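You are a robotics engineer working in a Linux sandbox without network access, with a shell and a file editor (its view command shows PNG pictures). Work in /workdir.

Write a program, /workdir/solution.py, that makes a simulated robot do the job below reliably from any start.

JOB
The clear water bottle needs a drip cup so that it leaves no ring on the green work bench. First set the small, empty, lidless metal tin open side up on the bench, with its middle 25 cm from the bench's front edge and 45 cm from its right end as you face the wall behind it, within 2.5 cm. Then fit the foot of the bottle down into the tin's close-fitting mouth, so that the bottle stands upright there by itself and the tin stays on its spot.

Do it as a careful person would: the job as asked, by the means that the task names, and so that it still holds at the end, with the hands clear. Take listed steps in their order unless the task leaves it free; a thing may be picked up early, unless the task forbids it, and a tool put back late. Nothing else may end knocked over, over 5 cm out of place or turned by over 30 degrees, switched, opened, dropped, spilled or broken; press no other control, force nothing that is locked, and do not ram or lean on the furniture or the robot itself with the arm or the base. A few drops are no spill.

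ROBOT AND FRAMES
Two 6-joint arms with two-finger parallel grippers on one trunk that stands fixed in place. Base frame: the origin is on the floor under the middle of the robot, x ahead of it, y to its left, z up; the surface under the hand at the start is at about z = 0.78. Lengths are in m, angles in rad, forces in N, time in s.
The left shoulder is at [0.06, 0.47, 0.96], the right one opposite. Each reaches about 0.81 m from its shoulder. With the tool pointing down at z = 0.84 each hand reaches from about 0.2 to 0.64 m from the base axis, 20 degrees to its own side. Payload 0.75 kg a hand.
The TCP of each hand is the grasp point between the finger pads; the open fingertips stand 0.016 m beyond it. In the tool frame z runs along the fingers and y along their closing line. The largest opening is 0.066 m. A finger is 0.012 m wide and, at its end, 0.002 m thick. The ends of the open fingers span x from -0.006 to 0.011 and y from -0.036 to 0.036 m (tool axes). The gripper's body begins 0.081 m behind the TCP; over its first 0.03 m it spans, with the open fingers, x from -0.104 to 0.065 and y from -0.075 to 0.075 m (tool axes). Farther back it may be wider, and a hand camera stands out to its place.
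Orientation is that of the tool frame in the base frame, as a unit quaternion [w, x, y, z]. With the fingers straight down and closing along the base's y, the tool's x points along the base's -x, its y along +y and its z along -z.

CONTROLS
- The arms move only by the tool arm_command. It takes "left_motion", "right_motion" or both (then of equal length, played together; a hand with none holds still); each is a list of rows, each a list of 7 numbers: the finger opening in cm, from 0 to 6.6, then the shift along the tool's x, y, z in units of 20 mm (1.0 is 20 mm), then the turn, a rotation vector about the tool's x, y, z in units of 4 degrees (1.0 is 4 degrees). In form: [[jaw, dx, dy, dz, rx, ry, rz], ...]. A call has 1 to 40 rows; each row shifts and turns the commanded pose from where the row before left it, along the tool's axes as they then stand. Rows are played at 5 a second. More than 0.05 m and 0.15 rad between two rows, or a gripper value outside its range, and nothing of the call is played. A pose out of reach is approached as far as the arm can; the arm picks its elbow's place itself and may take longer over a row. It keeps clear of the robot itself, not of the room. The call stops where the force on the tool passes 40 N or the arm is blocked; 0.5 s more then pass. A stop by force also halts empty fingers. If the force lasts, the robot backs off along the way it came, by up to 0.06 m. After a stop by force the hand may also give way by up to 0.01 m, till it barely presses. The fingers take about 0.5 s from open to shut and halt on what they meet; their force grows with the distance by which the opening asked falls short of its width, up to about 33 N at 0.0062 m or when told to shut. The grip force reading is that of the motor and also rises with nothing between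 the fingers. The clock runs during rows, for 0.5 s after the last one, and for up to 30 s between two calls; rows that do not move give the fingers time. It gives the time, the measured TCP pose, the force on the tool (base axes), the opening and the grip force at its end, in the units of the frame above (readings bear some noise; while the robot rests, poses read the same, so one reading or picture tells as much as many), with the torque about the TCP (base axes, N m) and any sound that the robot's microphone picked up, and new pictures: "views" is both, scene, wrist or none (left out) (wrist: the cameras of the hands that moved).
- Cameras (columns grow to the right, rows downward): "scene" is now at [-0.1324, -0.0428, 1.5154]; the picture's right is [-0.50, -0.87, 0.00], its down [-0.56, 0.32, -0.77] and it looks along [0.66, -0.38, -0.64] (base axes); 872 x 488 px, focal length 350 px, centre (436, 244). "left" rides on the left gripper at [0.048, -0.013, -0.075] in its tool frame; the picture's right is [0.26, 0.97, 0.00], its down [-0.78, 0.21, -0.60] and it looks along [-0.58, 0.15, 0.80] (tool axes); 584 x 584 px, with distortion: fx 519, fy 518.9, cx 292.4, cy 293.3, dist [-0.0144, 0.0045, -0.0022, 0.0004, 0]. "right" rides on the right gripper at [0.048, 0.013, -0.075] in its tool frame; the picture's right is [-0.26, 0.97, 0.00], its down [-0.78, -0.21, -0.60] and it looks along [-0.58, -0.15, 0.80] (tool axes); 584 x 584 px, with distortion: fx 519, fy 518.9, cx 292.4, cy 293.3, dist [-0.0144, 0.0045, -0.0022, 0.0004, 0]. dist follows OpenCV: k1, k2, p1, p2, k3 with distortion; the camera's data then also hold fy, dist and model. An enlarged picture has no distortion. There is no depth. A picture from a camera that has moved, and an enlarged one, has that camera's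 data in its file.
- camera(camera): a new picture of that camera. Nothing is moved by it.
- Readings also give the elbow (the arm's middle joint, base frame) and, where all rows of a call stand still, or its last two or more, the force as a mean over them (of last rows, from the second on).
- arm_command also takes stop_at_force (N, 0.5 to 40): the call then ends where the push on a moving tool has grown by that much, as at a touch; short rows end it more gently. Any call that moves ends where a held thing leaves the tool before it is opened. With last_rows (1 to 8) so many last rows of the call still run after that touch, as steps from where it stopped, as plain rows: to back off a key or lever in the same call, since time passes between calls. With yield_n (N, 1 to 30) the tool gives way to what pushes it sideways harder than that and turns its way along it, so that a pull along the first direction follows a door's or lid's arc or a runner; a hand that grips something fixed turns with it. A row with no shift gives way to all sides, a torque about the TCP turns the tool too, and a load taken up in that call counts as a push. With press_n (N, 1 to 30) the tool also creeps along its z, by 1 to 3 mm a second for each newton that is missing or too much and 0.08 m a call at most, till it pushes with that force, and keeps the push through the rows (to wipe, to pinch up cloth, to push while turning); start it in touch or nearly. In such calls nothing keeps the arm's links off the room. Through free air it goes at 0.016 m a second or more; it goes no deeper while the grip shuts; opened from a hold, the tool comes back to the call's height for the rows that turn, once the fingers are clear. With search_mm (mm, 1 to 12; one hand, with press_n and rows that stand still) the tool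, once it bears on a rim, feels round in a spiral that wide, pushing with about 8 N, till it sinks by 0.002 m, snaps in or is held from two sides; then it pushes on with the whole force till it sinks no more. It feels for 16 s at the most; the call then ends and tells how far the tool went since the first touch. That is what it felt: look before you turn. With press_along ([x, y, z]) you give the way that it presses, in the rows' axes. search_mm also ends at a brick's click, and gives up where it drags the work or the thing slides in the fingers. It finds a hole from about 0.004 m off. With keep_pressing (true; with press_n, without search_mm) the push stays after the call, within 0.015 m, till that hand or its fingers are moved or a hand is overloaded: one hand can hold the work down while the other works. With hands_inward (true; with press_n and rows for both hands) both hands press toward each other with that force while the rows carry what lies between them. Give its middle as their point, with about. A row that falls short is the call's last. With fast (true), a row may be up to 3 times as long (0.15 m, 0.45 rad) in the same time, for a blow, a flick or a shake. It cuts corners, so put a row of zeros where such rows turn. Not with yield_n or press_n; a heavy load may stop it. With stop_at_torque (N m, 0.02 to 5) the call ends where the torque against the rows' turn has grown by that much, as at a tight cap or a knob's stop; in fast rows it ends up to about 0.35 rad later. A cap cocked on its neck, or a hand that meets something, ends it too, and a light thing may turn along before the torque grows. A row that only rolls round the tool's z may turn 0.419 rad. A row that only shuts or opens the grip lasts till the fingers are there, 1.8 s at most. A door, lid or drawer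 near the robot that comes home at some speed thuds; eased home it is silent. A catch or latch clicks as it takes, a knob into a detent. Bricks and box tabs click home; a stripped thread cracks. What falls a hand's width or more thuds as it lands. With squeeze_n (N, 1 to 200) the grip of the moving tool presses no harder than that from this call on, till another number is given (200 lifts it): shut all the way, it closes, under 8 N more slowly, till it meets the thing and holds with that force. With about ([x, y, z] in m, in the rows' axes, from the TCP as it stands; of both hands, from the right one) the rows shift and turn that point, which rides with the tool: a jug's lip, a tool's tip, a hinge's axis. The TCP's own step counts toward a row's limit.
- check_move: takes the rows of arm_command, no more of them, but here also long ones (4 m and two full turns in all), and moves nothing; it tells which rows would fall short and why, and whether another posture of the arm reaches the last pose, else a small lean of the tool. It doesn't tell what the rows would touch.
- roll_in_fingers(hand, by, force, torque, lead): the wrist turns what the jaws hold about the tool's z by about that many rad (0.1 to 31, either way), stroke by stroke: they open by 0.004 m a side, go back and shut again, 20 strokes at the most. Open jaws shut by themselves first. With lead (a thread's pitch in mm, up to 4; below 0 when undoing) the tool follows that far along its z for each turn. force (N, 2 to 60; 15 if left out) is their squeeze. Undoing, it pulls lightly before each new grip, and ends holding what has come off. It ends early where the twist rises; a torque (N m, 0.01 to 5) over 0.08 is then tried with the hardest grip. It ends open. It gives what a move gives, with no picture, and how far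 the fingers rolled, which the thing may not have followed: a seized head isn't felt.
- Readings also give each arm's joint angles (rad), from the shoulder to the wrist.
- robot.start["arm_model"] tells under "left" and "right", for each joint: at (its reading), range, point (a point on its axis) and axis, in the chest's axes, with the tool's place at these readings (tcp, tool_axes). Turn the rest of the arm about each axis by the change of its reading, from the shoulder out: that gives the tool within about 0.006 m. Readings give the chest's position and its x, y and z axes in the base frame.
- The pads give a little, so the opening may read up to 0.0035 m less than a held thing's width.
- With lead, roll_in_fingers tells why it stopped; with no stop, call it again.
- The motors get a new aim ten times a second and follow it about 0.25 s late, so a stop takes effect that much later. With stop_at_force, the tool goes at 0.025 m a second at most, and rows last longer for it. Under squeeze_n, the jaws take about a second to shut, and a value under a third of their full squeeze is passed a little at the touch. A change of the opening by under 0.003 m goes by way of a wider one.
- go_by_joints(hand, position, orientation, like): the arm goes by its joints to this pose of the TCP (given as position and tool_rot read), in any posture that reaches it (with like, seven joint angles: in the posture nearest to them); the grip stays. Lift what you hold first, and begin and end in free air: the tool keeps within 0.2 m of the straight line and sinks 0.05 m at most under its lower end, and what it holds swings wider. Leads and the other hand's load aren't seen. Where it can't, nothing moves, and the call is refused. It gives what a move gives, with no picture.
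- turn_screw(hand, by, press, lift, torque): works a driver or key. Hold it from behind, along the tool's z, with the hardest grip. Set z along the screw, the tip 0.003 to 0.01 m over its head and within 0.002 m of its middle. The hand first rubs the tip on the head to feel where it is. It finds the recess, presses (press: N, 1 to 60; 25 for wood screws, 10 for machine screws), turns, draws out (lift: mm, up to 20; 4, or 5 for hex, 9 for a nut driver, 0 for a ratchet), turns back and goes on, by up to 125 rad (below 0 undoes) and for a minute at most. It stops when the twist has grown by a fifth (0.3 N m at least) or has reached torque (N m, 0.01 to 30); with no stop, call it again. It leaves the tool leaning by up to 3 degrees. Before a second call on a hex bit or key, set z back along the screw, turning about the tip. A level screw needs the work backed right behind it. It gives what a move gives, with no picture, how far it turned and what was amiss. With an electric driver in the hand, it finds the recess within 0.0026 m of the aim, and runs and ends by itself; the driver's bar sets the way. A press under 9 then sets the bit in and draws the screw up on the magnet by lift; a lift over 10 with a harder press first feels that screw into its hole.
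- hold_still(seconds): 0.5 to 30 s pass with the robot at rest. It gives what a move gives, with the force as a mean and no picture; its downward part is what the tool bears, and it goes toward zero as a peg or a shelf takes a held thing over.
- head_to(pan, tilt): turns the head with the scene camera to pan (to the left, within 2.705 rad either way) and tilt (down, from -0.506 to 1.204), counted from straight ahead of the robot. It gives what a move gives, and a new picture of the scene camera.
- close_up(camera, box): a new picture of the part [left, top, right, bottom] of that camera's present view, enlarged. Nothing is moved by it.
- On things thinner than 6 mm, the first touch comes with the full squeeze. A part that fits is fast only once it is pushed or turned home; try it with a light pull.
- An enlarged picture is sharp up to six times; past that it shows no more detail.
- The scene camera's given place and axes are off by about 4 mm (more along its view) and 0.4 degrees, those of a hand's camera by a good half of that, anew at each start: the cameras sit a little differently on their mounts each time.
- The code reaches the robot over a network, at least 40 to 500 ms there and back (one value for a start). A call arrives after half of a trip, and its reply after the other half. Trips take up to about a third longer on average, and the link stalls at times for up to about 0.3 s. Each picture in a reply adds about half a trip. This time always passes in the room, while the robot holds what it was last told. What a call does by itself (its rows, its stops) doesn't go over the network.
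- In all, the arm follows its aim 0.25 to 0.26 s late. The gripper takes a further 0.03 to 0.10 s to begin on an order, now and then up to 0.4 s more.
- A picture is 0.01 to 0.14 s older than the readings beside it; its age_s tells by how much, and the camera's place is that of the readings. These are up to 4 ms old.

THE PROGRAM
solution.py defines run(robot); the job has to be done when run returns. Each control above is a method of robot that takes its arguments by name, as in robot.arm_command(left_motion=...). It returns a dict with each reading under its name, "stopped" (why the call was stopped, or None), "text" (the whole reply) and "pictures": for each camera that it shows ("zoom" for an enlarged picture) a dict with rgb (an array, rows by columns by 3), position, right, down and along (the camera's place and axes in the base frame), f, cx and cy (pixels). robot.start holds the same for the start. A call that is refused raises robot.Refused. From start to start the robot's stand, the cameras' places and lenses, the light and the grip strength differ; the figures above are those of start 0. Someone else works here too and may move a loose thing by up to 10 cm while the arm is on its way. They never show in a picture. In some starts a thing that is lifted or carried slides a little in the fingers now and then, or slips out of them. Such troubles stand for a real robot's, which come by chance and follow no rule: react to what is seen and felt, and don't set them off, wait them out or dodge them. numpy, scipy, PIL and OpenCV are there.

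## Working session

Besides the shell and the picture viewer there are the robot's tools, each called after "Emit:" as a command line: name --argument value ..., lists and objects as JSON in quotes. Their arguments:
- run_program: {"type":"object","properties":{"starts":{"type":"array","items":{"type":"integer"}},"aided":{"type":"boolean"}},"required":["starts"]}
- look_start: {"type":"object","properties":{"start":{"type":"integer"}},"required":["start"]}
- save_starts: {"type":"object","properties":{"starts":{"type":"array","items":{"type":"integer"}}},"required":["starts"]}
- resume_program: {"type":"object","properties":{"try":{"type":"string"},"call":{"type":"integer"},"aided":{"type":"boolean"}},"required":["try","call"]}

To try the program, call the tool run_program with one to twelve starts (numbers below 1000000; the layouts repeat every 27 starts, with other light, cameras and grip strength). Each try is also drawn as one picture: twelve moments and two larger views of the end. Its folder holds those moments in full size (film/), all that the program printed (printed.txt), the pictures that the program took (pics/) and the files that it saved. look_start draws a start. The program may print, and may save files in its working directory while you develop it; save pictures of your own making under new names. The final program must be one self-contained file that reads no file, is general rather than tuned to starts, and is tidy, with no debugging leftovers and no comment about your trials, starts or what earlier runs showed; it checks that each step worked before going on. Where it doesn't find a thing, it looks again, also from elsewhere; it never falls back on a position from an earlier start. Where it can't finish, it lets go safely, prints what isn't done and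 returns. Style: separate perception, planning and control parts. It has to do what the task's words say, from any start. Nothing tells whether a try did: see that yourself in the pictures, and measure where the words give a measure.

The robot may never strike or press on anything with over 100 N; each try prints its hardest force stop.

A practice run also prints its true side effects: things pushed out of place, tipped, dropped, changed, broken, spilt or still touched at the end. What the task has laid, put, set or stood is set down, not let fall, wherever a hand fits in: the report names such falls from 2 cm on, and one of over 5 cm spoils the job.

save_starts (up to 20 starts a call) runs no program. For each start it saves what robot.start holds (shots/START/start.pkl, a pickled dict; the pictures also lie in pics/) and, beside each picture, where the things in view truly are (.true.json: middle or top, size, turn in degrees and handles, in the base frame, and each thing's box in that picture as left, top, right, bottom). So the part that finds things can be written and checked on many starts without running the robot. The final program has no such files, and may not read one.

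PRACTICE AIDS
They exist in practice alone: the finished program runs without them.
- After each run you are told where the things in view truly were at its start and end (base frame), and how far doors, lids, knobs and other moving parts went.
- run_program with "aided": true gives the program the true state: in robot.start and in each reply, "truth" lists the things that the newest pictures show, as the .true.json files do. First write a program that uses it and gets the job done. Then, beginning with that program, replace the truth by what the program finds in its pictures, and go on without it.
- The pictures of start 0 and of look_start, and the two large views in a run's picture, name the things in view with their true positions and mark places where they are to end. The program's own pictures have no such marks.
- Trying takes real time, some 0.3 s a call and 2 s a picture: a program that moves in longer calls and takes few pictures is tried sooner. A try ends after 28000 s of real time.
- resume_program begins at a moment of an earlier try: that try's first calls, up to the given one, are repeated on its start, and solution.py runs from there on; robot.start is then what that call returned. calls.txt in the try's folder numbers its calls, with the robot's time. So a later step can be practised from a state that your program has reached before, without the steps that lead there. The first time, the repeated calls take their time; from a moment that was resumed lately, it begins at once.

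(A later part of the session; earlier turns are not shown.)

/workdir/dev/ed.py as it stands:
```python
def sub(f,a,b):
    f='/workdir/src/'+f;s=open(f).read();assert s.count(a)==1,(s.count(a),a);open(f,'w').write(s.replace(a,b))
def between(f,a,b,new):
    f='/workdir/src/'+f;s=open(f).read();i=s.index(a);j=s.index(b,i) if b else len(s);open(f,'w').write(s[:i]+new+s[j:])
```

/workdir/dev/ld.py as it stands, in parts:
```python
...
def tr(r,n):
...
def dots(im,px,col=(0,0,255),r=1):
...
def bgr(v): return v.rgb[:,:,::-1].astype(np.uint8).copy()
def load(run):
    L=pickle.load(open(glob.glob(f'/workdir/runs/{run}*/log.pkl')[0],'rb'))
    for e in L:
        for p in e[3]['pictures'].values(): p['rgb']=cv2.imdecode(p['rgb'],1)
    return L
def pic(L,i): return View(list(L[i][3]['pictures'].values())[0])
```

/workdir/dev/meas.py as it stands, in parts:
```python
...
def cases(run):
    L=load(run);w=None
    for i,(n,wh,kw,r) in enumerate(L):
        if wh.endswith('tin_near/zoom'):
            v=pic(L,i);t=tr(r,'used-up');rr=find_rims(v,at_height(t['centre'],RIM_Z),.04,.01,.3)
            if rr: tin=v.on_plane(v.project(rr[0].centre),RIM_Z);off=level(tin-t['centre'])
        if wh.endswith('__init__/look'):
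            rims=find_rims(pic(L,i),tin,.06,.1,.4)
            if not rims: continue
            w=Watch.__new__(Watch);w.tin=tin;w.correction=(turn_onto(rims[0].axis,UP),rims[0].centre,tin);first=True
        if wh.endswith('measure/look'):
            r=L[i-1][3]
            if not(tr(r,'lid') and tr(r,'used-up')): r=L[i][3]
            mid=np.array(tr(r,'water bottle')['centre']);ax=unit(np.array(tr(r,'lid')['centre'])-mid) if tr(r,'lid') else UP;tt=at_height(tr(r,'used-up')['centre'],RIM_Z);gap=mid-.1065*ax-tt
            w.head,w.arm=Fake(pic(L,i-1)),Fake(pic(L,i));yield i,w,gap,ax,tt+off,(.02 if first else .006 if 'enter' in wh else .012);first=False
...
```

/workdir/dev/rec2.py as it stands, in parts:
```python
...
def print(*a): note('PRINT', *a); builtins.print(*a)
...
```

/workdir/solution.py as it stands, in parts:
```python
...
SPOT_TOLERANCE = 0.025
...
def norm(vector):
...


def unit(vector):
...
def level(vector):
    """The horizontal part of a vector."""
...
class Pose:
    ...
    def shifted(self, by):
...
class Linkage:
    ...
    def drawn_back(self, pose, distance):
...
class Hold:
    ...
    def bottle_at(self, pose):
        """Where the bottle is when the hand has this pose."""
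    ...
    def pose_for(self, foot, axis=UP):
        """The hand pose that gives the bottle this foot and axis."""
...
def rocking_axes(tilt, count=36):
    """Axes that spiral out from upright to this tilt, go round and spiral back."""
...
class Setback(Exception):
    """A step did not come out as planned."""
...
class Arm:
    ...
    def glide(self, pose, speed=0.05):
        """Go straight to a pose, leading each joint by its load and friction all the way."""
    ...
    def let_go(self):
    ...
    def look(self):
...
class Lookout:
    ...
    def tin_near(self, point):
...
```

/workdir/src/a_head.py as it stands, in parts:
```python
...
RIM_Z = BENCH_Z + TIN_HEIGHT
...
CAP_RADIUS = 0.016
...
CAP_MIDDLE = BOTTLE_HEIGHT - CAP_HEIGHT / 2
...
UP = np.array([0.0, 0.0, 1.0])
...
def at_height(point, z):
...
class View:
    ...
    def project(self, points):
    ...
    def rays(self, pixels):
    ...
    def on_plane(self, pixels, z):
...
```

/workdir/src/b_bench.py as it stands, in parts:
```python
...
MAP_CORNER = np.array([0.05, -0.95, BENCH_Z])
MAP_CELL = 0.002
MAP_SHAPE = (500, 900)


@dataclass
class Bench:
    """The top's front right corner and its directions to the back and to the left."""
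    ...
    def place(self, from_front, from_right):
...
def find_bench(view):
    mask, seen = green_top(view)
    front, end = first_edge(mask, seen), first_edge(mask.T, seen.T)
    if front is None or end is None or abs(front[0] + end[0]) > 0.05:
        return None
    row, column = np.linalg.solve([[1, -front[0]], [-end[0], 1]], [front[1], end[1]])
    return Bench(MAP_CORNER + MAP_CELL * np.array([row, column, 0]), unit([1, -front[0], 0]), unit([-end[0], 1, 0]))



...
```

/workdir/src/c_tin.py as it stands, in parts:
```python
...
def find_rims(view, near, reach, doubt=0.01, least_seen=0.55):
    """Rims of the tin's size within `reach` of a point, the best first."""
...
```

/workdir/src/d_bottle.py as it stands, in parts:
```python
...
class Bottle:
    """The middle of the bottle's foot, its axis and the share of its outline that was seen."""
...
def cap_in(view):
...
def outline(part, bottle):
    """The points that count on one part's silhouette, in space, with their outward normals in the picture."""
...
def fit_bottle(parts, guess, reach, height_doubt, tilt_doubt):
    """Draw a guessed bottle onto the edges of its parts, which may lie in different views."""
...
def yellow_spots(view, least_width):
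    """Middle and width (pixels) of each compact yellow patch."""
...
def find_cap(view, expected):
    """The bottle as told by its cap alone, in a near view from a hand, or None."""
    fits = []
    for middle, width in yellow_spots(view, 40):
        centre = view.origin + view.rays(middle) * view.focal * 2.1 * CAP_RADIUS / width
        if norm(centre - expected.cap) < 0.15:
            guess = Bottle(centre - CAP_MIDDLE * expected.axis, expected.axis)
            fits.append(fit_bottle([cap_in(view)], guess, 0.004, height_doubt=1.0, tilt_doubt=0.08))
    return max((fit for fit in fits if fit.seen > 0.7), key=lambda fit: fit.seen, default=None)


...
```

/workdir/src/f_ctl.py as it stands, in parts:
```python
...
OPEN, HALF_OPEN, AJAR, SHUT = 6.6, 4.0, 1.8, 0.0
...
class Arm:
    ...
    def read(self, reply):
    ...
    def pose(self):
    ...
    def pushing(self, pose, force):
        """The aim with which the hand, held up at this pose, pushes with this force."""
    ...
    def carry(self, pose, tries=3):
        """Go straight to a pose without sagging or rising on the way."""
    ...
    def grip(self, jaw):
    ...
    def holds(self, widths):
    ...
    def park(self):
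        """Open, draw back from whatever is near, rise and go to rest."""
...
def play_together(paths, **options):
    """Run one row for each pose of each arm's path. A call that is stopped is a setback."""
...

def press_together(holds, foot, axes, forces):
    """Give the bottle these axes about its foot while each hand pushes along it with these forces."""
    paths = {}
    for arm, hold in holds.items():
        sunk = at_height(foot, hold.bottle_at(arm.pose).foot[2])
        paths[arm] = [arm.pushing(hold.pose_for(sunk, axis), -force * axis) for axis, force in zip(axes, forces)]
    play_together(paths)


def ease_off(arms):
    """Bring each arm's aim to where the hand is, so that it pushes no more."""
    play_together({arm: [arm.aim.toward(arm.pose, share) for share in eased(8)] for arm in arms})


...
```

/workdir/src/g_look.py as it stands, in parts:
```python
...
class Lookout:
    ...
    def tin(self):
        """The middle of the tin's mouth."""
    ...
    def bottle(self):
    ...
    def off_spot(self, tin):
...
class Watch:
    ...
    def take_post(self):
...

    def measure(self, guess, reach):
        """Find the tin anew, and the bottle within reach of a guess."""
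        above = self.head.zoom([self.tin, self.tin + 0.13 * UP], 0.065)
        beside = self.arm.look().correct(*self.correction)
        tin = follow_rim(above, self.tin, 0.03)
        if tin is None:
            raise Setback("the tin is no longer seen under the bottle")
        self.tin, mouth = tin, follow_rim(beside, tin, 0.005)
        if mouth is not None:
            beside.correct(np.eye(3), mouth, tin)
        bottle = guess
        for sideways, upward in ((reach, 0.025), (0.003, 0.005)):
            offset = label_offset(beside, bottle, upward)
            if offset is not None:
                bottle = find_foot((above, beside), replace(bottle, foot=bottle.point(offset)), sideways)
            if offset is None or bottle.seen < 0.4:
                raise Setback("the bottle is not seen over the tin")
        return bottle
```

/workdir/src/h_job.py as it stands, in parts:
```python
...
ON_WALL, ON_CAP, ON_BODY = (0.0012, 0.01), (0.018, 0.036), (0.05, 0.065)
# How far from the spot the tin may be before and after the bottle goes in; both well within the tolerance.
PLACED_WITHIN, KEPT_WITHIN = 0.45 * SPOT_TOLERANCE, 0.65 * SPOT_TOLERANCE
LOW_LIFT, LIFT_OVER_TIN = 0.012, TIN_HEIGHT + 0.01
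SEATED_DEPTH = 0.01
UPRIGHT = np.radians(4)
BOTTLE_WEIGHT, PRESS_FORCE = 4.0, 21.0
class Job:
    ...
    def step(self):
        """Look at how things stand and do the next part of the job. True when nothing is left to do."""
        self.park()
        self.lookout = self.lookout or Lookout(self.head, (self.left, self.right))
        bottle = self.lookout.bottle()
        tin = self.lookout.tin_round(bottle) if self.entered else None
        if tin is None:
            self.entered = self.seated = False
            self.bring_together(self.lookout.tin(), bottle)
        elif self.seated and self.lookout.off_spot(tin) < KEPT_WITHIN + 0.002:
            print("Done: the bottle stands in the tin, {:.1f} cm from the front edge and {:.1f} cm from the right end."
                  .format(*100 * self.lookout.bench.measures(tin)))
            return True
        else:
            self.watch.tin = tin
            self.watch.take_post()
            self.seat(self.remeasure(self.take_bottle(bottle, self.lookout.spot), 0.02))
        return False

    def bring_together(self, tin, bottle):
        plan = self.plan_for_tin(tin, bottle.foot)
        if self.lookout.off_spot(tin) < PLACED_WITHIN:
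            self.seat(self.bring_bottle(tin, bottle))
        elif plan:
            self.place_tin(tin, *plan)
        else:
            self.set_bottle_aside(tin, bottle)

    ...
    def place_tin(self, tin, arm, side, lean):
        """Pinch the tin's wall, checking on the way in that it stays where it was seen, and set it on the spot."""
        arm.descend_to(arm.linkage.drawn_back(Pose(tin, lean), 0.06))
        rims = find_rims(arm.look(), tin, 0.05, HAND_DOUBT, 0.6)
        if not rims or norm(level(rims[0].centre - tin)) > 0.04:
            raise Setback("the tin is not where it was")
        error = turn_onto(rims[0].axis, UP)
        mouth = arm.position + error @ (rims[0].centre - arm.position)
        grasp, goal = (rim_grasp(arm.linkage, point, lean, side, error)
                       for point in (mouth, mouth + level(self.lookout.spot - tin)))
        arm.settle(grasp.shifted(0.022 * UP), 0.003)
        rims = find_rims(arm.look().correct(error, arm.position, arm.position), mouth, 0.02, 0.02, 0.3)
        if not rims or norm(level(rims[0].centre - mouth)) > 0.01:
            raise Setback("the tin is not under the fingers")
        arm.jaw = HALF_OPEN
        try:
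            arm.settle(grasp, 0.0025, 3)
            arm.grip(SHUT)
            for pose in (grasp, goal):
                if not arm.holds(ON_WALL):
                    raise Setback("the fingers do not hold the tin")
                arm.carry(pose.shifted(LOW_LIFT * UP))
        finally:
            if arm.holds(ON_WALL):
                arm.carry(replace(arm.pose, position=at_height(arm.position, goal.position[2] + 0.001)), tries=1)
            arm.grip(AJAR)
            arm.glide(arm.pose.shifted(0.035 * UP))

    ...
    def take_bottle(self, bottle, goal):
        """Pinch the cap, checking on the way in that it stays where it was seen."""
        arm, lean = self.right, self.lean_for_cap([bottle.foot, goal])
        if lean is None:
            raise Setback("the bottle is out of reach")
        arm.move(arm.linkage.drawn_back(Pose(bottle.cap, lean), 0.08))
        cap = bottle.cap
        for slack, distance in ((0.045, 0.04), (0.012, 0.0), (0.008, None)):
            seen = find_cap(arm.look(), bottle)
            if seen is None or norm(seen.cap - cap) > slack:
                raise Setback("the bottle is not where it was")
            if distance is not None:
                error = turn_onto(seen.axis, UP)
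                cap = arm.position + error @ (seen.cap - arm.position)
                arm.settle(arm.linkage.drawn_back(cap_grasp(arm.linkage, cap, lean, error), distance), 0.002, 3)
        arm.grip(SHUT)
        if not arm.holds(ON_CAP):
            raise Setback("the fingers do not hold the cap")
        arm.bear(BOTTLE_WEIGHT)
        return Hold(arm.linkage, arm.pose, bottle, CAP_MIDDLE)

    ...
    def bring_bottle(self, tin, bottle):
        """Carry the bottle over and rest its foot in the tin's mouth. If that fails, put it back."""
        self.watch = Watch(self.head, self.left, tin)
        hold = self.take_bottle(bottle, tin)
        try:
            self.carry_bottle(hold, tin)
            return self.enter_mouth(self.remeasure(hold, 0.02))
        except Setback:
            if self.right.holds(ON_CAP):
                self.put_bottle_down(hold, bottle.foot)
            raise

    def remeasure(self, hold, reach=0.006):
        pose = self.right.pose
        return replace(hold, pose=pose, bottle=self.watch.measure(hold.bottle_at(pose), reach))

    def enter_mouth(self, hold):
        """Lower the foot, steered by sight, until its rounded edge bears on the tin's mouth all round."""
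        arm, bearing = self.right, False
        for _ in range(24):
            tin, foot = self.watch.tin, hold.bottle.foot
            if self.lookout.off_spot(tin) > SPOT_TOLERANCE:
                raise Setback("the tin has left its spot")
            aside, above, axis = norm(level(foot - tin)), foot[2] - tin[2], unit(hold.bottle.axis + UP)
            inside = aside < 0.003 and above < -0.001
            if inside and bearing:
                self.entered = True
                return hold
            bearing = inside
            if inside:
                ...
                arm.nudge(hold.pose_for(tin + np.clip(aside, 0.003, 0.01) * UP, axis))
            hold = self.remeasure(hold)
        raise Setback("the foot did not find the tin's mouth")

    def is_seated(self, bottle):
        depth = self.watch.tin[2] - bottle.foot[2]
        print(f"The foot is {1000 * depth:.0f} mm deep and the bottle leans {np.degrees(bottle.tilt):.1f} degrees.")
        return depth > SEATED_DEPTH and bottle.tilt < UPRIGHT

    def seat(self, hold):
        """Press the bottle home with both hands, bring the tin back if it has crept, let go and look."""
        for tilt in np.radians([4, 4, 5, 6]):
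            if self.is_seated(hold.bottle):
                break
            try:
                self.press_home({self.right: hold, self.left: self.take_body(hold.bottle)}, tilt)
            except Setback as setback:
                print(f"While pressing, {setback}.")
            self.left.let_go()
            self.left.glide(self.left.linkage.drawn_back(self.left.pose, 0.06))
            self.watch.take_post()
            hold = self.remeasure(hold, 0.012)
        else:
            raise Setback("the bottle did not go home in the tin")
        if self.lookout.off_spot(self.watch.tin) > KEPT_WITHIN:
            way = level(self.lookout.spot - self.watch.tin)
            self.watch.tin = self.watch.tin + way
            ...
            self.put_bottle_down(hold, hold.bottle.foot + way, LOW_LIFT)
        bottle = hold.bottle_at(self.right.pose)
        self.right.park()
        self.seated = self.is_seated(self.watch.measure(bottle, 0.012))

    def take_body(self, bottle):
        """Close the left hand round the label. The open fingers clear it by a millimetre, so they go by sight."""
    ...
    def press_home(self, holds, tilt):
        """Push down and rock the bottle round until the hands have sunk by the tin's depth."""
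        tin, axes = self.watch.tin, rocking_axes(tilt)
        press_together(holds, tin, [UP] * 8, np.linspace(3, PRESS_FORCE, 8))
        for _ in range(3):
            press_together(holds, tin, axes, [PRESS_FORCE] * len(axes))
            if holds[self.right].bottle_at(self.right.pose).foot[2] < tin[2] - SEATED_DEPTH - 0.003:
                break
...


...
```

```bash
cd /workdir && python3 - <<'E'
exec(open('/workdir/dev/ld.py').read())
L=load('035_start4');ims=[]
for i in (38,40,59):
    v=pic(L,i);im=bgr(v);exp=Bottle(np.array([.53,-.1,.78]),UP)
    for middle,width in yellow_spots(v,40):
        centre = v.origin + v.rays(middle) * v.focal * 2.1 * CAP_RADIUS / width
        guess = Bottle(centre - CAP_MIDDLE * UP, UP)
        f=fit_bottle([cap_in(v)], guess, 0.004, 1.0, 0.08);print(i,middle,width,centre,f.cap,f.seen)
        dots(im,v.project(outline(cap_in(v),guess)[0]),(255,0,0),2);dots(im,v.project(outline(cap_in(v),f)[0]),r=2)
    ims.append(im)
cv2.imwrite('my/m1.png',np.hstack(ims))
E
```

```text
38 [283.3846 176.4231] 135.90846252441406 [ 0.5313 -0.1003  0.9887] [ 0.5266 -0.1037  0.992 ] 1.0
38 [569. 128.] 46.0 [0.6316 0.211  0.9103] [0.6129 0.186  0.9175] 0.0
40 [298.3249 293.6542] 185.89085388183594 [ 0.5306 -0.1005  0.9933] [ 0.5262 -0.1038  0.992 ] 1.0
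59 [287.8642 295.0798] 182.25572204589844 [ 0.5311 -0.1005  0.9935] [ 0.5267 -0.1036  0.9922] 1.0
```

View /workdir/my/m1.png

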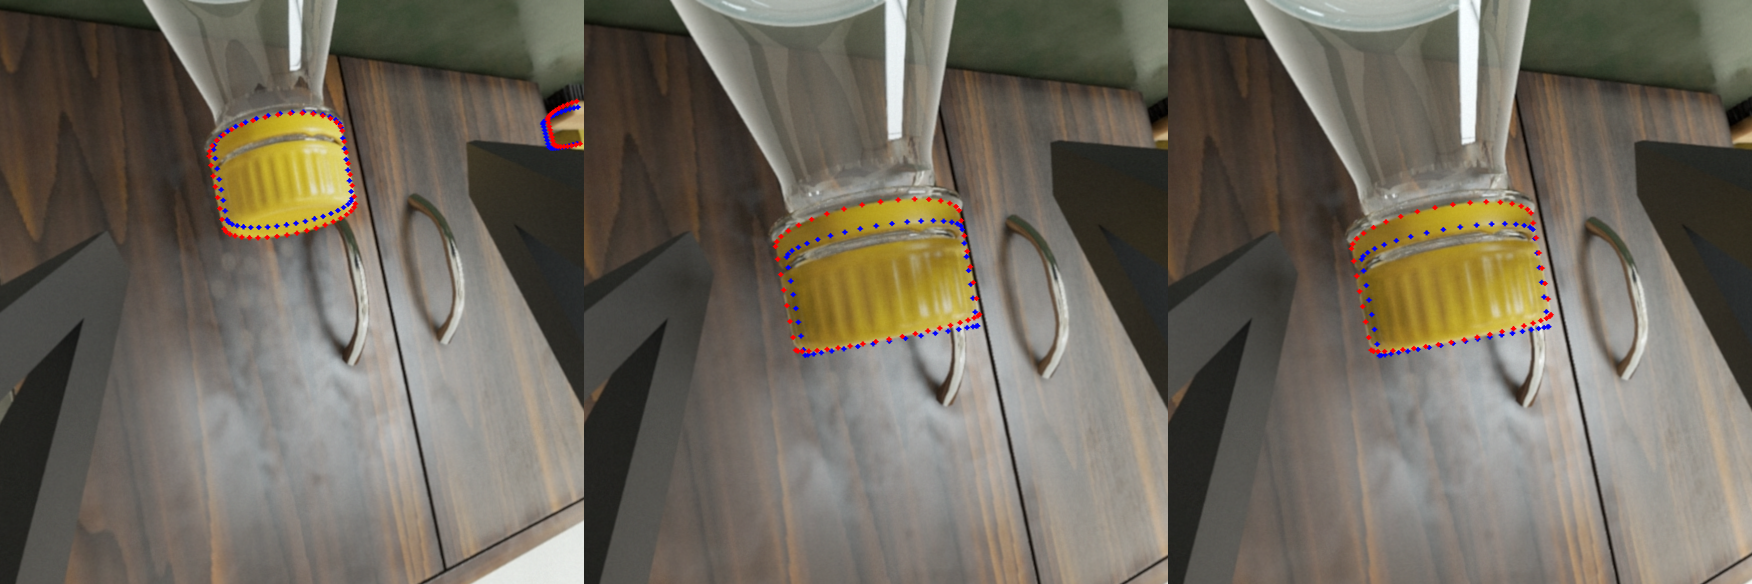

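```bash
cd /workdir && python3 - <<'E'
exec(open('dev/ed.py').read())
between('d_bottle.py','    fits = []\n    for middle, width in yellow_spots(view, 40)','    return max((fit for fit in fits if fit.seen > 0.7)','''    caps = [expected.cap]
    for middle, width in yellow_spots(view, 40):
        centre = view.origin + view.rays(middle) * view.focal * 2.05 * CAP_RADIUS / width
        if norm(centre - expected.cap) < 0.15:
            caps += [centre, centre - 0.002 * expected.axis]
    fits = [fit_bottle([cap_in(view)], Bottle(cap - CAP_MIDDLE * expected.axis, expected.axis), 0.004, 1.0, 0.08)
            for cap in caps]
''')
sub('h_job.py','''        cap = bottle.cap
''','''        seen, cap = bottle, bottle.cap
''')
sub('h_job.py','find_cap(arm.look(), bottle)','find_cap(arm.look(), seen)')
sub('h_job.py','TIN_HEIGHT + 0.01\n','TIN_HEIGHT + 0.014\n')
sub('g_look.py','def measure(self, guess, reach):','def measure(self, guess):')
sub('g_look.py','"""Find the tin anew, and the bottle within reach of a guess."""','"""Find the tin anew, and the bottle near a guess, which is trusted for the place of the cap."""')
sub('g_look.py','((reach, 0.025)','((0.022, 0.025)')
s=open('src/h_job.py').read()
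s=s.replace('self.lookout.spot), 0.02))','self.lookout.spot)))').replace('self.remeasure(hold, 0.02)','self.remeasure(hold)').replace('self.remeasure(hold, 0.012)','self.remeasure(hold)').replace('def remeasure(self, hold, reach=0.006)','def remeasure(self, hold)').replace('hold.bottle_at(pose), reach)','hold.bottle_at(pose))').replace('self.watch.measure(bottle, 0.012)','self.watch.measure(bottle)')
open('src/h_job.py','w').write(s)
sub('b_bench.py','''MAP_SHAPE = (500, 900)
''','''MAP_SHAPE = (500, 900)
# The green face ends this far (m) inside the top's rounded edges.
EDGE_ROUNDING = np.array([0.003, 0.001, 0.0])
''')
sub('b_bench.py','''    return Bench(MAP_CORNER + MAP_CELL * np.array([row, column, 0]), unit([1, -front[0], 0]), unit([-end[0], 1, 0]))

''','''    corner = MAP_CORNER + MAP_CELL * np.array([row, column, 0]) - EDGE_ROUNDING
    return Bench(corner, unit([1, -front[0], 0]), unit([-end[0], 1, 0]))
''')
between('h_job.py','        elif self.seated and self.lookout','            print("Done','''        elif self.is_finished(tin, bottle):
''')
sub('h_job.py','''    def bring_together(''','''    def is_finished(self, tin, bottle):
        upright = norm(level(bottle.cap - tin)) < CAP_MIDDLE * UPRIGHT
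        return self.seated and upright and self.lookout.off_spot(tin) < KEPT_WITHIN + 0.002

    def bring_together(''')
sub('h_job.py','UPRIGHT = np.radians(4)','UPRIGHT = np.radians(4.5)')
between('h_job.py','    def is_seated(','        if self.lookout.off_spot(self.watch.tin) > KEPT_WITHIN:','''    def is_seated(self, bottle):
        depth = self.watch.tin[2] - bottle.foot[2]
        print(f"The bottle's foot is {1000 * depth:.0f} mm deep in the tin.")
        return depth > SEATED_DEPTH

    def seat(self, hold):
        """Press the bottle home with both hands, bring the tin back if it has crept, let go and look."""
        self.seated = False
        for tilt in np.radians([4, 4, 5, 6]):
            try:
                self.press_home({self.right: hold, self.left: self.take_body(hold.bottle)}, tilt)
            except Setback as setback:
                print(f"While pressing, {setback}.")
            self.left.let_go()
            self.left.glide(self.left.linkage.drawn_back(self.left.pose, 0.06))
            self.watch.take_post()
            hold = self.remeasure(hold)
            if self.is_seated(hold.bottle):
                break
        else:
            raise Setback("the bottle did not go home in the tin")
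''')
E
cat src/*.py dev/rec2.py > solution.py
```

```text
(no output)
```

Emit:
run_program --starts '[6,7,8,9,10,11,12,13]' --aided true

```text
start 6: the program ran to its end; ended at 139 s after 88 calls; force stops 0; side effects: none; picture: runs/036_start6/film.png
truly, at the start (base frame, m): used-up polish tin middle [0.45, 0.08, 0.789], turned -90.0 degrees; green work bench top [0.49, 0.32, 0.78], turned -90.0 degrees; water bottle middle [0.53, -0.2, 0.886], turned -90.0 degrees; lid middle [0.53, -0.2, 0.99], turned -90.0 degrees; sole brush middle [0.55, -0.38, 0.797], turned -70.0 degrees; right bench drawer middle [0.406, -0.187, 0.662], slid to 0.0 (shut 0.0, open 0.33); right small cupboard door middle [0.774, -0.119, 1.002], turned to 0.0 degrees (shut 0.0, open 112.0); middle bench drawer middle [0.406, 0.32, 0.662], slid to 0.0 (shut 0.0, open 0.33); left small cupboard door middle [0.774, 0.159, 1.002], turned to 0.0 degrees (shut 0.0, open 112.0)
truly, at the end (base frame, m): used-up polish tin middle [0.467, -0.071, 0.789], turned -96.0 degrees; green work bench top [0.49, 0.32, 0.78], turned -90.0 degrees; water bottle middle [0.467, -0.072, 0.891], turned -80.0 degrees
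truly, parts that move: right bench drawer slides from 0 (shut) to 330 (open) mm: 0 at the start, 0 to 0 on the way, 0 at the end; right small cupboard door turns from 0 (shut) to 112 (open) degrees: 0 at the start, 0 to 0 on the way, 0 at the end; middle bench drawer slides from 0 (shut) to 330 (open) mm: 0 at the start, 0 to 0 on the way, 0 at the end; left small cupboard door turns from 0 (shut) to 112 (open) degrees: 0 at the start, 0 to 0 on the way, 0 at the end
The bottle's foot is 12 mm deep in the tin.
The bottle's foot is 14 mm deep in the tin.
Done: the bottle stands in the tin, 24.4 cm from the front edge and 45.9 cm from the right end.

start 7: the program ran to its end; ended at 147 s after 99 calls; force stops 0; side effects: none; picture: runs/036_start7/film.png
truly, at the start (base frame, m): used-up polish tin middle [0.45, 0.18, 0.789], turned -90.0 degrees; green work bench top [0.49, 0.42, 0.78], turned -90.0 degrees; water bottle middle [0.53, -0.1, 0.886], turned -90.0 degrees; lid middle [0.53, -0.1, 0.99], turned -90.0 degrees; right bench drawer middle [0.406, -0.087, 0.662], slid to 0.0 (shut 0.0, open 0.33); sole brush middle [0.55, -0.28, 0.797], turned -70.0 degrees
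truly, at the end (base frame, m): used-up polish tin middle [0.463, 0.033, 0.789], turned -104.0 degrees; green work bench top [0.49, 0.42, 0.78], turned -90.0 degrees; water bottle middle [0.463, 0.031, 0.891], turned -81.0 degrees
truly, parts that move: right bench drawer slides from 0 (shut) to 330 (open) mm: 0 at the start, 0 to 0 on the way, 0 at the end; left small cupboard door turns from 0 (shut) to 112 (open) degrees: 0 at the start, 0 to 0 on the way, 0 at the end; right small cupboard door turns from 0 (shut) to 112 (open) degrees: 0 at the start, 0 to 0 on the way, 0 at the end; middle bench drawer slides from 0 (shut) to 330 (open) mm: 0 at the start, 0 to 0 on the way, 0 at the end
Looking again: the tin is not where it was.
The bottle's foot is 11 mm deep in the tin.
The bottle's foot is 12 mm deep in the tin.
Done: the bottle stands in the tin, 23.9 cm from the front edge and 46.2 cm from the right end.

start 8: the program ran to its end; ended at 124 s after 88 calls; force stops 0; side effects: none; picture: runs/036_start8/film.png
truly, at the start (base frame, m): used-up polish tin middle [0.45, 0.13, 0.789], turned -90.0 degrees; green work bench top [0.49, 0.37, 0.78], turned -90.0 degrees; water bottle middle [0.53, -0.15, 0.886], turned -90.0 degrees; lid middle [0.53, -0.15, 0.99], turned -90.0 degrees; sole brush middle [0.55, -0.33, 0.797], turned -70.0 degrees; middle bench drawer middle [0.406, 0.37, 0.662], slid to 0.0 (shut 0.0, open 0.33); right bench drawer middle [0.406, -0.137, 0.662], slid to 0.0 (shut 0.0, open 0.33); left small cupboard door middle [0.774, 0.209, 1.002], turned to 0.0 degrees (shut 0.0, open 112.0); olive duster middle [0.606, 0.484, 0.793], its own corners [[0.668, 0.546, 0.781], [0.549, 0.525, 0.782], [0.549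, 0.455, 0.782], [0.67, 0.449, 0.782]], 36% lying open
truly, at the end (base frame, m): used-up polish tin middle [0.471, -0.02, 0.789], turned -99.0 degrees; green work bench top [0.49, 0.37, 0.78], turned -90.0 degrees; water bottle middle [0.471, -0.02, 0.89], turned -81.0 degrees
truly, parts that move: middle bench drawer slides from 0 (shut) to 330 (open) mm: 0 at the start, 0 to 0 on the way, 0 at the end; right bench drawer slides from 0 (shut) to 330 (open) mm: 0 at the start, 0 to 0 on the way, 0 at the end; left small cupboard door turns from 0 (shut) to 112 (open) degrees: 0 at the start, 0 to 0 on the way, 0 at the end; right small cupboard door turns from 0 (shut) to 112 (open) degrees: 0 at the start, 0 to 0 on the way, 0 at the end
The bottle's foot is 13 mm deep in the tin.
The bottle's foot is 14 mm deep in the tin.
Done: the bottle stands in the tin, 24.4 cm from the front edge and 45.5 cm from the right end.

start 9: the program ran to its end; ended at 168 s after 94 calls; force stops 0; side effects: none; picture: runs/036_start9/film.png
truly, at the start (base frame, m): used-up polish tin middle [0.45, 0.08, 0.789], turned -90.0 degrees; green work bench top [0.49, 0.32, 0.78], turned -90.0 degrees; water bottle middle [0.53, -0.2, 0.886], turned -90.0 degrees; lid middle [0.53, -0.2, 0.99], turned -90.0 degrees; sole brush middle [0.55, -0.38, 0.797], turned -70.0 degrees; right bench drawer middle [0.406, -0.187, 0.662], slid to 0.0 (shut 0.0, open 0.33); middle bench drawer middle [0.406, 0.32, 0.662], slid to 0.0 (shut 0.0, open 0.33); left small cupboard door middle [0.774, 0.159, 1.002], turned to 0.0 degrees (shut 0.0, open 112.0)
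truly, at the end (base frame, m): used-up polish tin middle [0.471, -0.061, 0.789], turned -99.0 degrees; green work bench top [0.49, 0.32, 0.78], turned -90.0 degrees; water bottle middle [0.471, -0.062, 0.89], turned -80.0 degrees
truly, parts that move: right bench drawer slides from 0 (shut) to 330 (open) mm: 0 at the start, 0 to 0 on the way, 0 at the end; middle bench drawer slides from 0 (shut) to 330 (open) mm: 0 at the start, 0 to 0 on the way, 0 at the end; left small cupboard door turns from 0 (shut) to 112 (open) degrees: 0 at the start, 0 to 0 on the way, 0 at the end; right small cupboard door turns from 0 (shut) to 112 (open) degrees: 0 at the start, 0 to 0 on the way, 0 at the end
Looking again: the tin is not where it was.
The bottle's foot is 10 mm deep in the tin.
The bottle's foot is 13 mm deep in the tin.
Done: the bottle stands in the tin, 24.5 cm from the front edge and 46.2 cm from the right end.

start 10: the program ran to its end; ended at 125 s after 82 calls; force stops 0; side effects: none; picture: runs/036_start10/film.png
truly, at the start (base frame, m): used-up polish tin middle [0.45, 0.18, 0.789], turned -90.0 degrees; green work bench top [0.49, 0.42, 0.78], turned -90.0 degrees; water bottle middle [0.53, -0.1, 0.886], turned -90.0 degrees; lid middle [0.53, -0.1, 0.99], turned -90.0 degrees; sole brush middle [0.55, -0.28, 0.797], turned -70.0 degrees; right bench drawer middle [0.406, -0.087, 0.662], slid to 0.0 (shut 0.0, open 0.33)
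truly, at the end (base frame, m): used-up polish tin middle [0.467, 0.02, 0.789], turned -92.0 degrees; green work bench top [0.49, 0.42, 0.78], turned -90.0 degrees; water bottle middle [0.467, 0.019, 0.891], turned -77.0 degrees
truly, parts that move: right bench drawer slides from 0 (shut) to 330 (open) mm: 0 at the start, 0 to 0 on the way, 0 at the end; left small cupboard door turns from 0 (shut) to 112 (open) degrees: 0 at the start, 0 to 0 on the way, 0 at the end; right small cupboard door turns from 0 (shut) to 112 (open) degrees: 0 at the start, 0 to 0 on the way, 0 at the end; middle bench drawer slides from 0 (shut) to 330 (open) mm: 0 at the start, 0 to 0 on the way, 0 at the end
The bottle's foot is 12 mm deep in the tin.
The bottle's foot is 13 mm deep in the tin.
Done: the bottle stands in the tin, 24.2 cm from the front edge and 44.8 cm from the right end.

start 11: the program ran to its end; ended at 159 s after 91 calls; force stops 0; side effects: none; picture: runs/036_start11/film.png
truly, at the start (base frame, m): used-up polish tin middle [0.45, 0.13, 0.789], turned -90.0 degrees; green work bench top [0.49, 0.37, 0.78], turned -90.0 degrees; water bottle middle [0.53, -0.15, 0.886], turned -90.0 degrees; lid middle [0.53, -0.15, 0.99], turned -90.0 degrees; left small cupboard door middle [0.774, 0.209, 1.002], turned to 0.0 degrees (shut 0.0, open 112.0); middle bench drawer middle [0.406, 0.37, 0.662], slid to 0.0 (shut 0.0, open 0.33); olive duster middle [0.606, 0.484, 0.793], its own corners [[0.668, 0.546, 0.781], [0.549, 0.525, 0.782], [0.549, 0.455, 0.782], [0.67, 0.449, 0.782]], 36% lying open; right bench drawer middle [0.406, -0.137, 0.662], slid to 0.0 (shut 0.0, open 0.33); sole brush middle [0.55, -0.33, 0.797], turned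 -70.0 degrees; tie of the olive duster middle [0.705, 0.48, 0.782]
truly, at the end (base frame, m): used-up polish tin middle [0.465, -0.023, 0.789], turned -103.0 degrees; green work bench top [0.49, 0.37, 0.78], turned -90.0 degrees; water bottle middle [0.465, -0.023, 0.89], turned -78.0 degrees
truly, parts that move: left small cupboard door turns from 0 (shut) to 112 (open) degrees: 0 at the start, 0 to 0 on the way, 0 at the end; middle bench drawer slides from 0 (shut) to 330 (open) mm: 0 at the start, 0 to 0 on the way, 0 at the end; right bench drawer slides from 0 (shut) to 330 (open) mm: 0 at the start, 0 to 0 on the way, 0 at the end; right small cupboard door turns from 0 (shut) to 112 (open) degrees: 0 at the start, 0 to 0 on the way, 0 at the end
The bottle's foot is 13 mm deep in the tin.
The bottle's foot is 13 mm deep in the tin.
Done: the bottle stands in the tin, 24.1 cm from the front edge and 45.3 cm from the right end.

start 12: the program ran to its end; ended at 137 s after 91 calls; force stops 0; side effects: none; picture: runs/036_start12/film.png
truly, at the start (base frame, m): used-up polish tin middle [0.45, 0.08, 0.789], turned -90.0 degrees; green work bench top [0.49, 0.32, 0.78], turned -90.0 degrees; water bottle middle [0.53, -0.2, 0.886], turned -90.0 degrees; lid middle [0.53, -0.2, 0.99], turned -90.0 degrees; right bench drawer middle [0.406, -0.187, 0.662], slid to 0.0 (shut 0.0, open 0.33); sole brush middle [0.55, -0.38, 0.797], turned -70.0 degrees; middle bench drawer middle [0.406, 0.32, 0.662], slid to 0.0 (shut 0.0, open 0.33); left small cupboard door middle [0.774, 0.159, 1.002], turned to 0.0 degrees (shut 0.0, open 112.0)
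truly, at the end (base frame, m): used-up polish tin middle [0.469, -0.074, 0.789], turned -105.0 degrees; green work bench top [0.49, 0.32, 0.78], turned -90.0 degrees; water bottle middle [0.469, -0.074, 0.89], turned -79.0 degrees
truly, parts that move: right bench drawer slides from 0 (shut) to 330 (open) mm: 0 at the start, 0 to 0 on the way, 0 at the end; middle bench drawer slides from 0 (shut) to 330 (open) mm: 0 at the start, 0 to 0 on the way, 0 at the end; left small cupboard door turns from 0 (shut) to 112 (open) degrees: 0 at the start, 0 to 0 on the way, 0 at the end; right small cupboard door turns from 0 (shut) to 112 (open) degrees: 0 at the start, 0 to 0 on the way, 0 at the end
The bottle's foot is 12 mm deep in the tin.
The bottle's foot is 15 mm deep in the tin.
Done: the bottle stands in the tin, 24.3 cm from the front edge and 45.2 cm from the right end.

start 13: the program ran to its end; ended at 134 s after 81 calls; force stops 0; side effects: none; picture: runs/036_start13/film.png
truly, at the start (base frame, m): used-up polish tin middle [0.45, 0.18, 0.789], turned -90.0 degrees; green work bench top [0.49, 0.42, 0.78], turned -90.0 degrees; water bottle middle [0.53, -0.1, 0.886], turned -90.0 degrees; lid middle [0.53, -0.1, 0.99], turned -90.0 degrees; right bench drawer middle [0.406, -0.087, 0.662], slid to 0.0 (shut 0.0, open 0.33); sole brush middle [0.55, -0.28, 0.797], turned -70.0 degrees; left small cupboard door middle [0.774, 0.259, 1.002], turned to 0.0 degrees (shut 0.0, open 112.0)
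truly, at the end (base frame, m): used-up polish tin middle [0.467, 0.033, 0.789], turned -103.0 degrees; green work bench top [0.49, 0.42, 0.78], turned -90.0 degrees; water bottle middle [0.467, 0.032, 0.89], turned -78.0 degrees
truly, parts that move: right bench drawer slides from 0 (shut) to 330 (open) mm: 0 at the start, 0 to 0 on the way, 0 at the end; left small cupboard door turns from 0 (shut) to 112 (open) degrees: 0 at the start, 0 to 0 on the way, 0 at the end; right small cupboard door turns from 0 (shut) to 112 (open) degrees: 0 at the start, 0 to 0 on the way, 0 at the end; middle bench drawer slides from 0 (shut) to 330 (open) mm: 0 at the start, 0 to 0 on the way, 0 at the end
The bottle's foot is 13 mm deep in the tin.
The bottle's foot is 14 mm deep in the tin.
Done: the bottle stands in the tin, 24.2 cm from the front edge and 45.9 cm from the right end.
```

```bash
cd /workdir; cat src/*.py > keep/v2.py; cat > dev/spot.py <<'E'
exec(open('/workdir/dev/ld.py').read())
A=[]
for run in sys.argv[1:]:
    run=run.replace('runs/','')
    L=load(run);goal=None;zs=[];placed=entered=None
    for i,(n,wh,kw,r) in enumerate(L):
        t=tr(r,'used-up')
        if wh.endswith('__init__/face'):
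            B=find_bench(pic(L,i));goal=np.array(t['centre'])+[.02,-.16,0];cam=pic(L,i).origin
        if wh.endswith('tin_near/zoom'):
            v=pic(L,i);rr=find_rims(v,at_height(t['centre'],RIM_Z),.04,.01,.3)
            tin=v.on_plane(v.project(rr[0].centre),RIM_Z);zs.append(rr[0].centre[2]-RIM_Z);off=level(tin-t['centre']);placed=np.array(t['centre'])
        if 'enter_mouth' in wh and t: entered=np.array(t['centre'])
        if 'take_body' in wh and t: body=np.array(t['centre'])
        if t: end=np.array(t['centre'])
    k=(cam[2]-RIM_Z)/(cam[2]-RIM_Z-np.mean(zs));spot=B.place(.25,.45)-off
    row=1e3*np.r_[np.mean(zs),(spot-goal)[:2],(B.place(.25*k,.45*k)-off-goal)[:2],(placed-spot)[:2],(entered-placed)[:2],(body-entered)[:2],(end-body)[:2],(end-goal)[:2]];A.append(row)
    f='%-12s dz %5.1f spot %5.1f %5.1f scaled %5.1f %5.1f placing %5.1f %5.1f enter %3.0f %3.0f wait %3.0f %3.0f press %3.0f %3.0f total %3.0f %3.0f';print(f%(run,*row))
print(f%('mean',*np.mean(A,0)));print(f%('std',*np.std(A,0)))
E
python3 dev/spot.py runs/035* runs/036*
```

```text
035_start3   dz  -9.0 spot   4.5   4.9 scaled   1.4  -0.8 placing  -2.5   2.1 enter   1   0 wait  -3  -3 press  -4   4 total  -4   8
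035_start4   dz   3.9 spot   0.5  -0.1 scaled   1.9   2.3 placing   2.5   0.1 enter   1   1 wait  -1  -1 press  -7   1 total  -4   1
035_start5   dz   5.1 spot   1.2  -0.8 scaled   3.0   2.5 placing   4.8   3.8 enter  -1   0 wait   1   1 press  -6   4 total  -0   8
036_start10  dz  -0.1 spot  -0.8  -1.0 scaled  -0.8  -1.0 placing   6.8  -3.0 enter  -1   0 wait   0   0 press  -8   4 total  -3   0
036_start11  dz  -2.2 spot   0.9   2.6 scaled   0.2   1.2 placing   0.1   4.4 enter   0   0 wait  -2   1 press  -4  -1 total  -5   7
036_start12  dz  -2.8 spot   0.7   2.3 scaled  -0.3   0.5 placing  -2.7   5.7 enter   1   0 wait  -1   0 press   1  -2 total  -1   6
036_start13  dz  -3.0 spot   2.3   2.0 scaled   1.3   0.1 placing   1.7   6.0 enter   0   1 wait   1   0 press  -8   4 total  -3  13
036_start6   dz   3.8 spot   2.7   0.3 scaled   4.0   2.8 placing   4.3   2.7 enter   0   0 wait  -1   2 press  -9   4 total  -3   9
036_start7   dz   0.0 spot   2.5  -0.3 scaled   2.5  -0.3 placing  -4.5   5.3 enter   0   0 wait   2   0 press  -7   8 total  -7  13
036_start8   dz  -8.3 spot   4.3   3.3 scaled   1.5  -2.0 placing   4.7   0.7 enter   0   0 wait  -1   0 press  -7   6 total   1  10
036_start9   dz  -6.6 spot   1.7   4.5 scaled  -0.6   0.3 placing   2.3   9.5 enter  -1  -1 wait   2   0 press  -4   6 total   1  19
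mean         dz  -1.7 spot   1.9   1.6 scaled   1.3   0.5 placing   1.6   3.4 enter  -0   0 wait  -0   0 press  -6   3 total  -3   9
std          dz   4.6 spot   1.5   2.0 scaled   1.5   1.5 placing   3.4   3.2 enter   1   1 wait   2   1 press   3   3 total   2   5
```

```bash
cd /workdir && for s in 7 9 13; do dev/tr 036_start$s/ | cut -c1-170 | grep -E "place_tin/look|take_body/grip|press_home|SEE measure" | tail -12 | sed 's/seat\/press_home\///; s/guess.*tin/tin/'; echo; done
```

```text
sed: can't read /workdir/runs/036_start7/*/trace.txt: No such file or directory
sed: can't read /workdir/runs/036_start9/*/trace.txt: No such file or directory
sed: can't read /workdir/runs/036_start13/*/trace.txt: No such file or directory
```

```bash
cd /workdir && sed -i 's#/workdir/runs/$1\*/trace.txt#/workdir/runs/$1/trace.txt#' dev/tr; sed -i "s#glob.glob(f'/workdir/runs/{run}\*/log.pkl')\[0\]#sorted(glob.glob(f'/workdir/runs/{run}*/log.pkl'),key=len)[0]#" dev/ld.py; for s in 6 7 9 12 13; do dev/tr 036_start$s | cut -c1-170 | grep -E "take_body/grip|press_home/press|SEE measure" | tail -8 | head -7| sed 's/seat\/press_home\///; s/guess.*tin/tin/'; echo; done;  for s in 7 9; do dev/tr 036_start$s | grep -E "place_tin/look" | cut -c1-70; done
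```

```text
#58 SEE measure gap [0.9 0.9 -2.8] [-1.2 -0.4] 0.95 tin [0.477 -0.077 0.789] 0 bottle [0.476 -0.077 0.901] 1 gap [-1 2 -3] [0 -1.1]
#69 MOVE 101.8 l seat/take_body/grip [0.4693 -0.0833 0.8731] open 0.0586 20.5 F [-9 12 4] 
#70 MOVE 104.0 l press_together [0.4686 -0.0827 0.8692] open 0.0589 21.0 F [11 -16 15] 
#70 MOVE 104.0 r press_together [0.483 -0.091 0.9921] open 0.0275 21.1 F [4 5 24] 
#71 MOVE 112.0 l press_together [0.4619 -0.0794 0.8425] open 0.0583 20.3 F [2 -5 14] 
#71 MOVE 112.0 r press_together [0.4745 -0.0856 0.9778] open 0.0262 20.2 F [-9 -3 11] 
#78 SEE measure gap [0.9 -0.4 -12 ] [-0.4 -1.4] 0.81 tin [0.467 -0.071 0.789] 0 bottle [0.468 -0.075 0.891] 2 gap [1 0 -13] [0 -2.2]

#70 SEE measure gap [0.5 0.5 -2.2] [-1  0.2] 0.94 tin [0.468 0.025 0.789] 0 bottle [0.469 0.024 0.901] 1 gap [-0 1 -3] [0.6 -1.1]
#80 MOVE 109.7 l seat/take_body/grip [0.4766 0.0185 0.8706] open 0.0572 28.7 F [-7 6 6] 
#81 MOVE 112.0 l press_together [0.4768 0.0187 0.8675] open 0.0563 25.9 F [13 -14 17] 
#81 MOVE 112.0 r press_together [0.4745 0.0141 0.9938] open 0.0272 28.9 F [2 -0 23] 
#82 MOVE 119.9 l press_together [0.4714 0.0235 0.8494] open 0.056 24.9 F [-2 1 14] 
#82 MOVE 119.9 r press_together [0.4648 0.0198 0.9826] open 0.0266 28.1 F [-12 -8 14] 
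#89 SEE measure gap [2.5 -0.7 -11.2] [-2.9 -1.2] 0.86 tin [0.464 0.033 0.789] 0 bottle [0.462 0.028 0.891] 3 gap [-1 0 -13] [-0.6 -2.8]

#67 SEE measure gap [-0  -0.3 -1.6] [-0.7 1.5] 0.92 tin [0.473 -0.067 0.789] 0 bottle [0.474 -0.067 0.901] 2 gap [-1 2 -3] [1.1 -1.1]
#75 MOVE 127.0 l seat/take_body/grip [0.4956 -0.052 0.8764] open 0.058 33.5 F [-12 11 6] 
#76 MOVE 129.5 l press_together [0.4946 -0.0539 0.8717] open 0.0574 30.6 F [9 -14 17] 
#76 MOVE 129.5 r press_together [0.4843 -0.0829 0.9983] open 0.0273 32.9 F [6 2 21] 
#77 MOVE 137.7 l press_together [0.4917 -0.0517 0.8599] open 0.0571 29.7 F [-3 2 20] 
#77 MOVE 137.7 r press_together [0.477 -0.0778 0.9899] open 0.0267 33.0 F [-10 -6 15] 
#84 SEE measure gap [4.1 -1.3 -10.2] [-3.4 -0.7] 0.7 tin [0.471 -0.062 0.791] 3 bottle [0.471 -0.068 0.892] 4 gap [1 1 -14] [-0.6 -3.9]

#57 SEE measure gap [0.3 -0.3 -2.6] [-0.9 0.5] 0.94 tin [0.469 -0.072 0.789] 0 bottle [0.469 -0.073 0.901] 0 gap [0 -1 -4] [0 0]
#65 MOVE 92.0 l seat/take_body/grip [0.4662 -0.0791 0.873] open 0.0583 20.2 F [-9 12 5] 
#66 MOVE 94.2 l press_together [0.4656 -0.0794 0.8701] open 0.0577 19.4 F [13 -18 18] 
#66 MOVE 94.2 r press_together [0.4794 -0.0841 0.9937] open 0.0273 21.3 F [2 -0 20] 
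#67 MOVE 102.2 l press_together [0.4598 -0.0749 0.8459] open 0.0577 19.2 F [-1 -0 17] 
#67 MOVE 102.2 r press_together [0.4694 -0.0795 0.9821] open 0.0267 21.3 F [-11 -5 14] 
#74 SEE measure gap [1.3 0  -11.9] [-1.2 -2 ] 0.96 tin [0.46 -0.064 0.79] 2 bottle [0.46 -0.069 0.892] 3 gap [0 1 -13] [0 -3.3]

#54 SEE measure gap [1.1 0.1 -2.5] [-1.8 0.5] 0.94 tin [0.474 0.029 0.789] 0 bottle [0.472 0.031 0.901] 2 gap [0 -0 -3] [-1.1 1.1]
#62 MOVE 94.9 l seat/take_body/grip [0.48 0.0347 0.8723] open 0.0577 28.0 F [-8 6 6] 
#63 MOVE 97.2 l press_together [0.4766 0.0356 0.8608] open 0.0577 27.9 F [7 -5 14] 
#63 MOVE 97.2 r press_together [0.4667 0.032 0.982] open 0.0278 28.3 F [3 8 21] 
#64 MOVE 105.3 l press_together [0.4758 0.0344 0.8551] open 0.0577 28.6 F [-3 0 20] 
#64 MOVE 105.3 r press_together [0.4655 0.0297 0.9792] open 0.0273 26.9 F [-11 -11 18] 
#71 SEE measure gap [1.2 0.6 -13.2] [-0.8 -1.3] 0.94 tin [0.467 0.033 0.789] 1 bottle [0.468 0.031 0.891] 1 gap [-0 0 -13] [0.6 -1.1]

#9 TRUE place_tin/look tin [0.452 0.109 0.789] 0 bottle [0.53 -0.1 0.8
#18 TRUE place_tin/look tin [0.453 0.083 0.789] 0 bottle [0.53 -0.1 0.
#21 TRUE place_tin/look tin [0.453 0.083 0.789] 0 bottle [0.53 -0.1 0.
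#10 TRUE place_tin/look tin [0.402 0.037 0.789] 0 bottle [0.53 -0.2 0.
#19 TRUE place_tin/look tin [0.402 0.037 0.789] 0 bottle [0.53 -0.2 0.
#21 TRUE place_tin/look tin [0.402 0.037 0.789] 0 bottle [0.53 -0.2 0.
```

```bash
cd /workdir && python3 - <<'E'
exec(open('dev/ed.py').read())
between('f_ctl.py','def press_together(','def ease_off(','''def press_together(holds, foot, axes, forces, sinking=0.0):
    """Give the bottle these axes about its foot while each hand, once sunk so far, pushes with these forces."""
    paths = {}
    for arm, hold in holds.items():
        sunk = at_height(foot, hold.bottle_at(arm.pose).foot[2] - sinking)
        paths[arm] = [arm.pushing(hold.pose_for(sunk, axis), -force * axis) for axis, force in zip(axes, forces)]
    play_together(paths)


''')
between('h_job.py','        tin, axes = self.watch.tin, rocking_axes(tilt)','            if holds[self.right]','''        tin, axes = self.watch.tin, rocking_axes(tilt)
        press_together(holds, tin, [UP] * 8, np.linspace(3, PRESS_FORCE, 8))
        for _ in range(3):
            press_together(holds, tin, axes, [0.75 * PRESS_FORCE] * len(axes), sinking=0.012)
''')
sub('h_job.py','SEATED_DEPTH = 0.01\n','# How deep (m) the foot is in the tin when it cannot fall out, and when it is home.\nCAUGHT_DEPTH, SEATED_DEPTH = 0.008, 0.0105\n')
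between('h_job.py','    def is_seated(','    def seat(','')
sub('h_job.py','if self.is_seated(hold.bottle):','if RIM_Z - hold.bottle.foot[2] > CAUGHT_DEPTH:')
sub('h_job.py','''        self.seated = self.is_seated(self.watch.measure(bottle))
''','''        depth = RIM_Z - self.watch.measure(bottle).foot[2]
        print(f"The bottle's foot is {1000 * depth:.0f} mm deep in the tin.")
        self.seated = depth > SEATED_DEPTH
''')
sub('h_job.py','''        bottle = hold.bottle_at(self.right.pose)
        self.right.park()''','''        bottle = Bottle(hold.bottle_at(self.right.pose).foot, UP)
        self.right.park()''')
between('h_job.py','            for pose in (grasp, goal):','            arm.grip(AJAR)','''            for pose, lift in ((grasp, LOW_LIFT), (goal, LOW_LIFT), (goal, 0.0)):
                if not arm.holds(ON_WALL):
                    raise Setback("the fingers do not hold the tin")
                arm.carry(pose.shifted(lift * UP), tries=3 if lift else 1)
            tin = self.lookout.tin_near(self.lookout.spot)
            if tin is not None and 0.003 < self.lookout.off_spot(tin) < 0.025:
                arm.carry(arm.pose.shifted(level(self.lookout.spot - tin)), tries=1)
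        finally:
''')
sub('h_job.py','PLACED_WITHIN, KEPT_WITHIN = 0.45 * SPOT_TOLERANCE, 0.65 * SPOT_TOLERANCE','PLACED_WITHIN, KEPT_WITHIN = 0.4 * SPOT_TOLERANCE, 0.65 * SPOT_TOLERANCE')
E
sed -i "s/if wh.endswith('tin_near\/zoom'):/if wh.endswith('tin\/tin_near\/zoom') and 'place' not in wh:/" dev/spot.py dev/meas.py
cat src/*.py dev/rec2.py > solution.py
```

```text
(no output)
```

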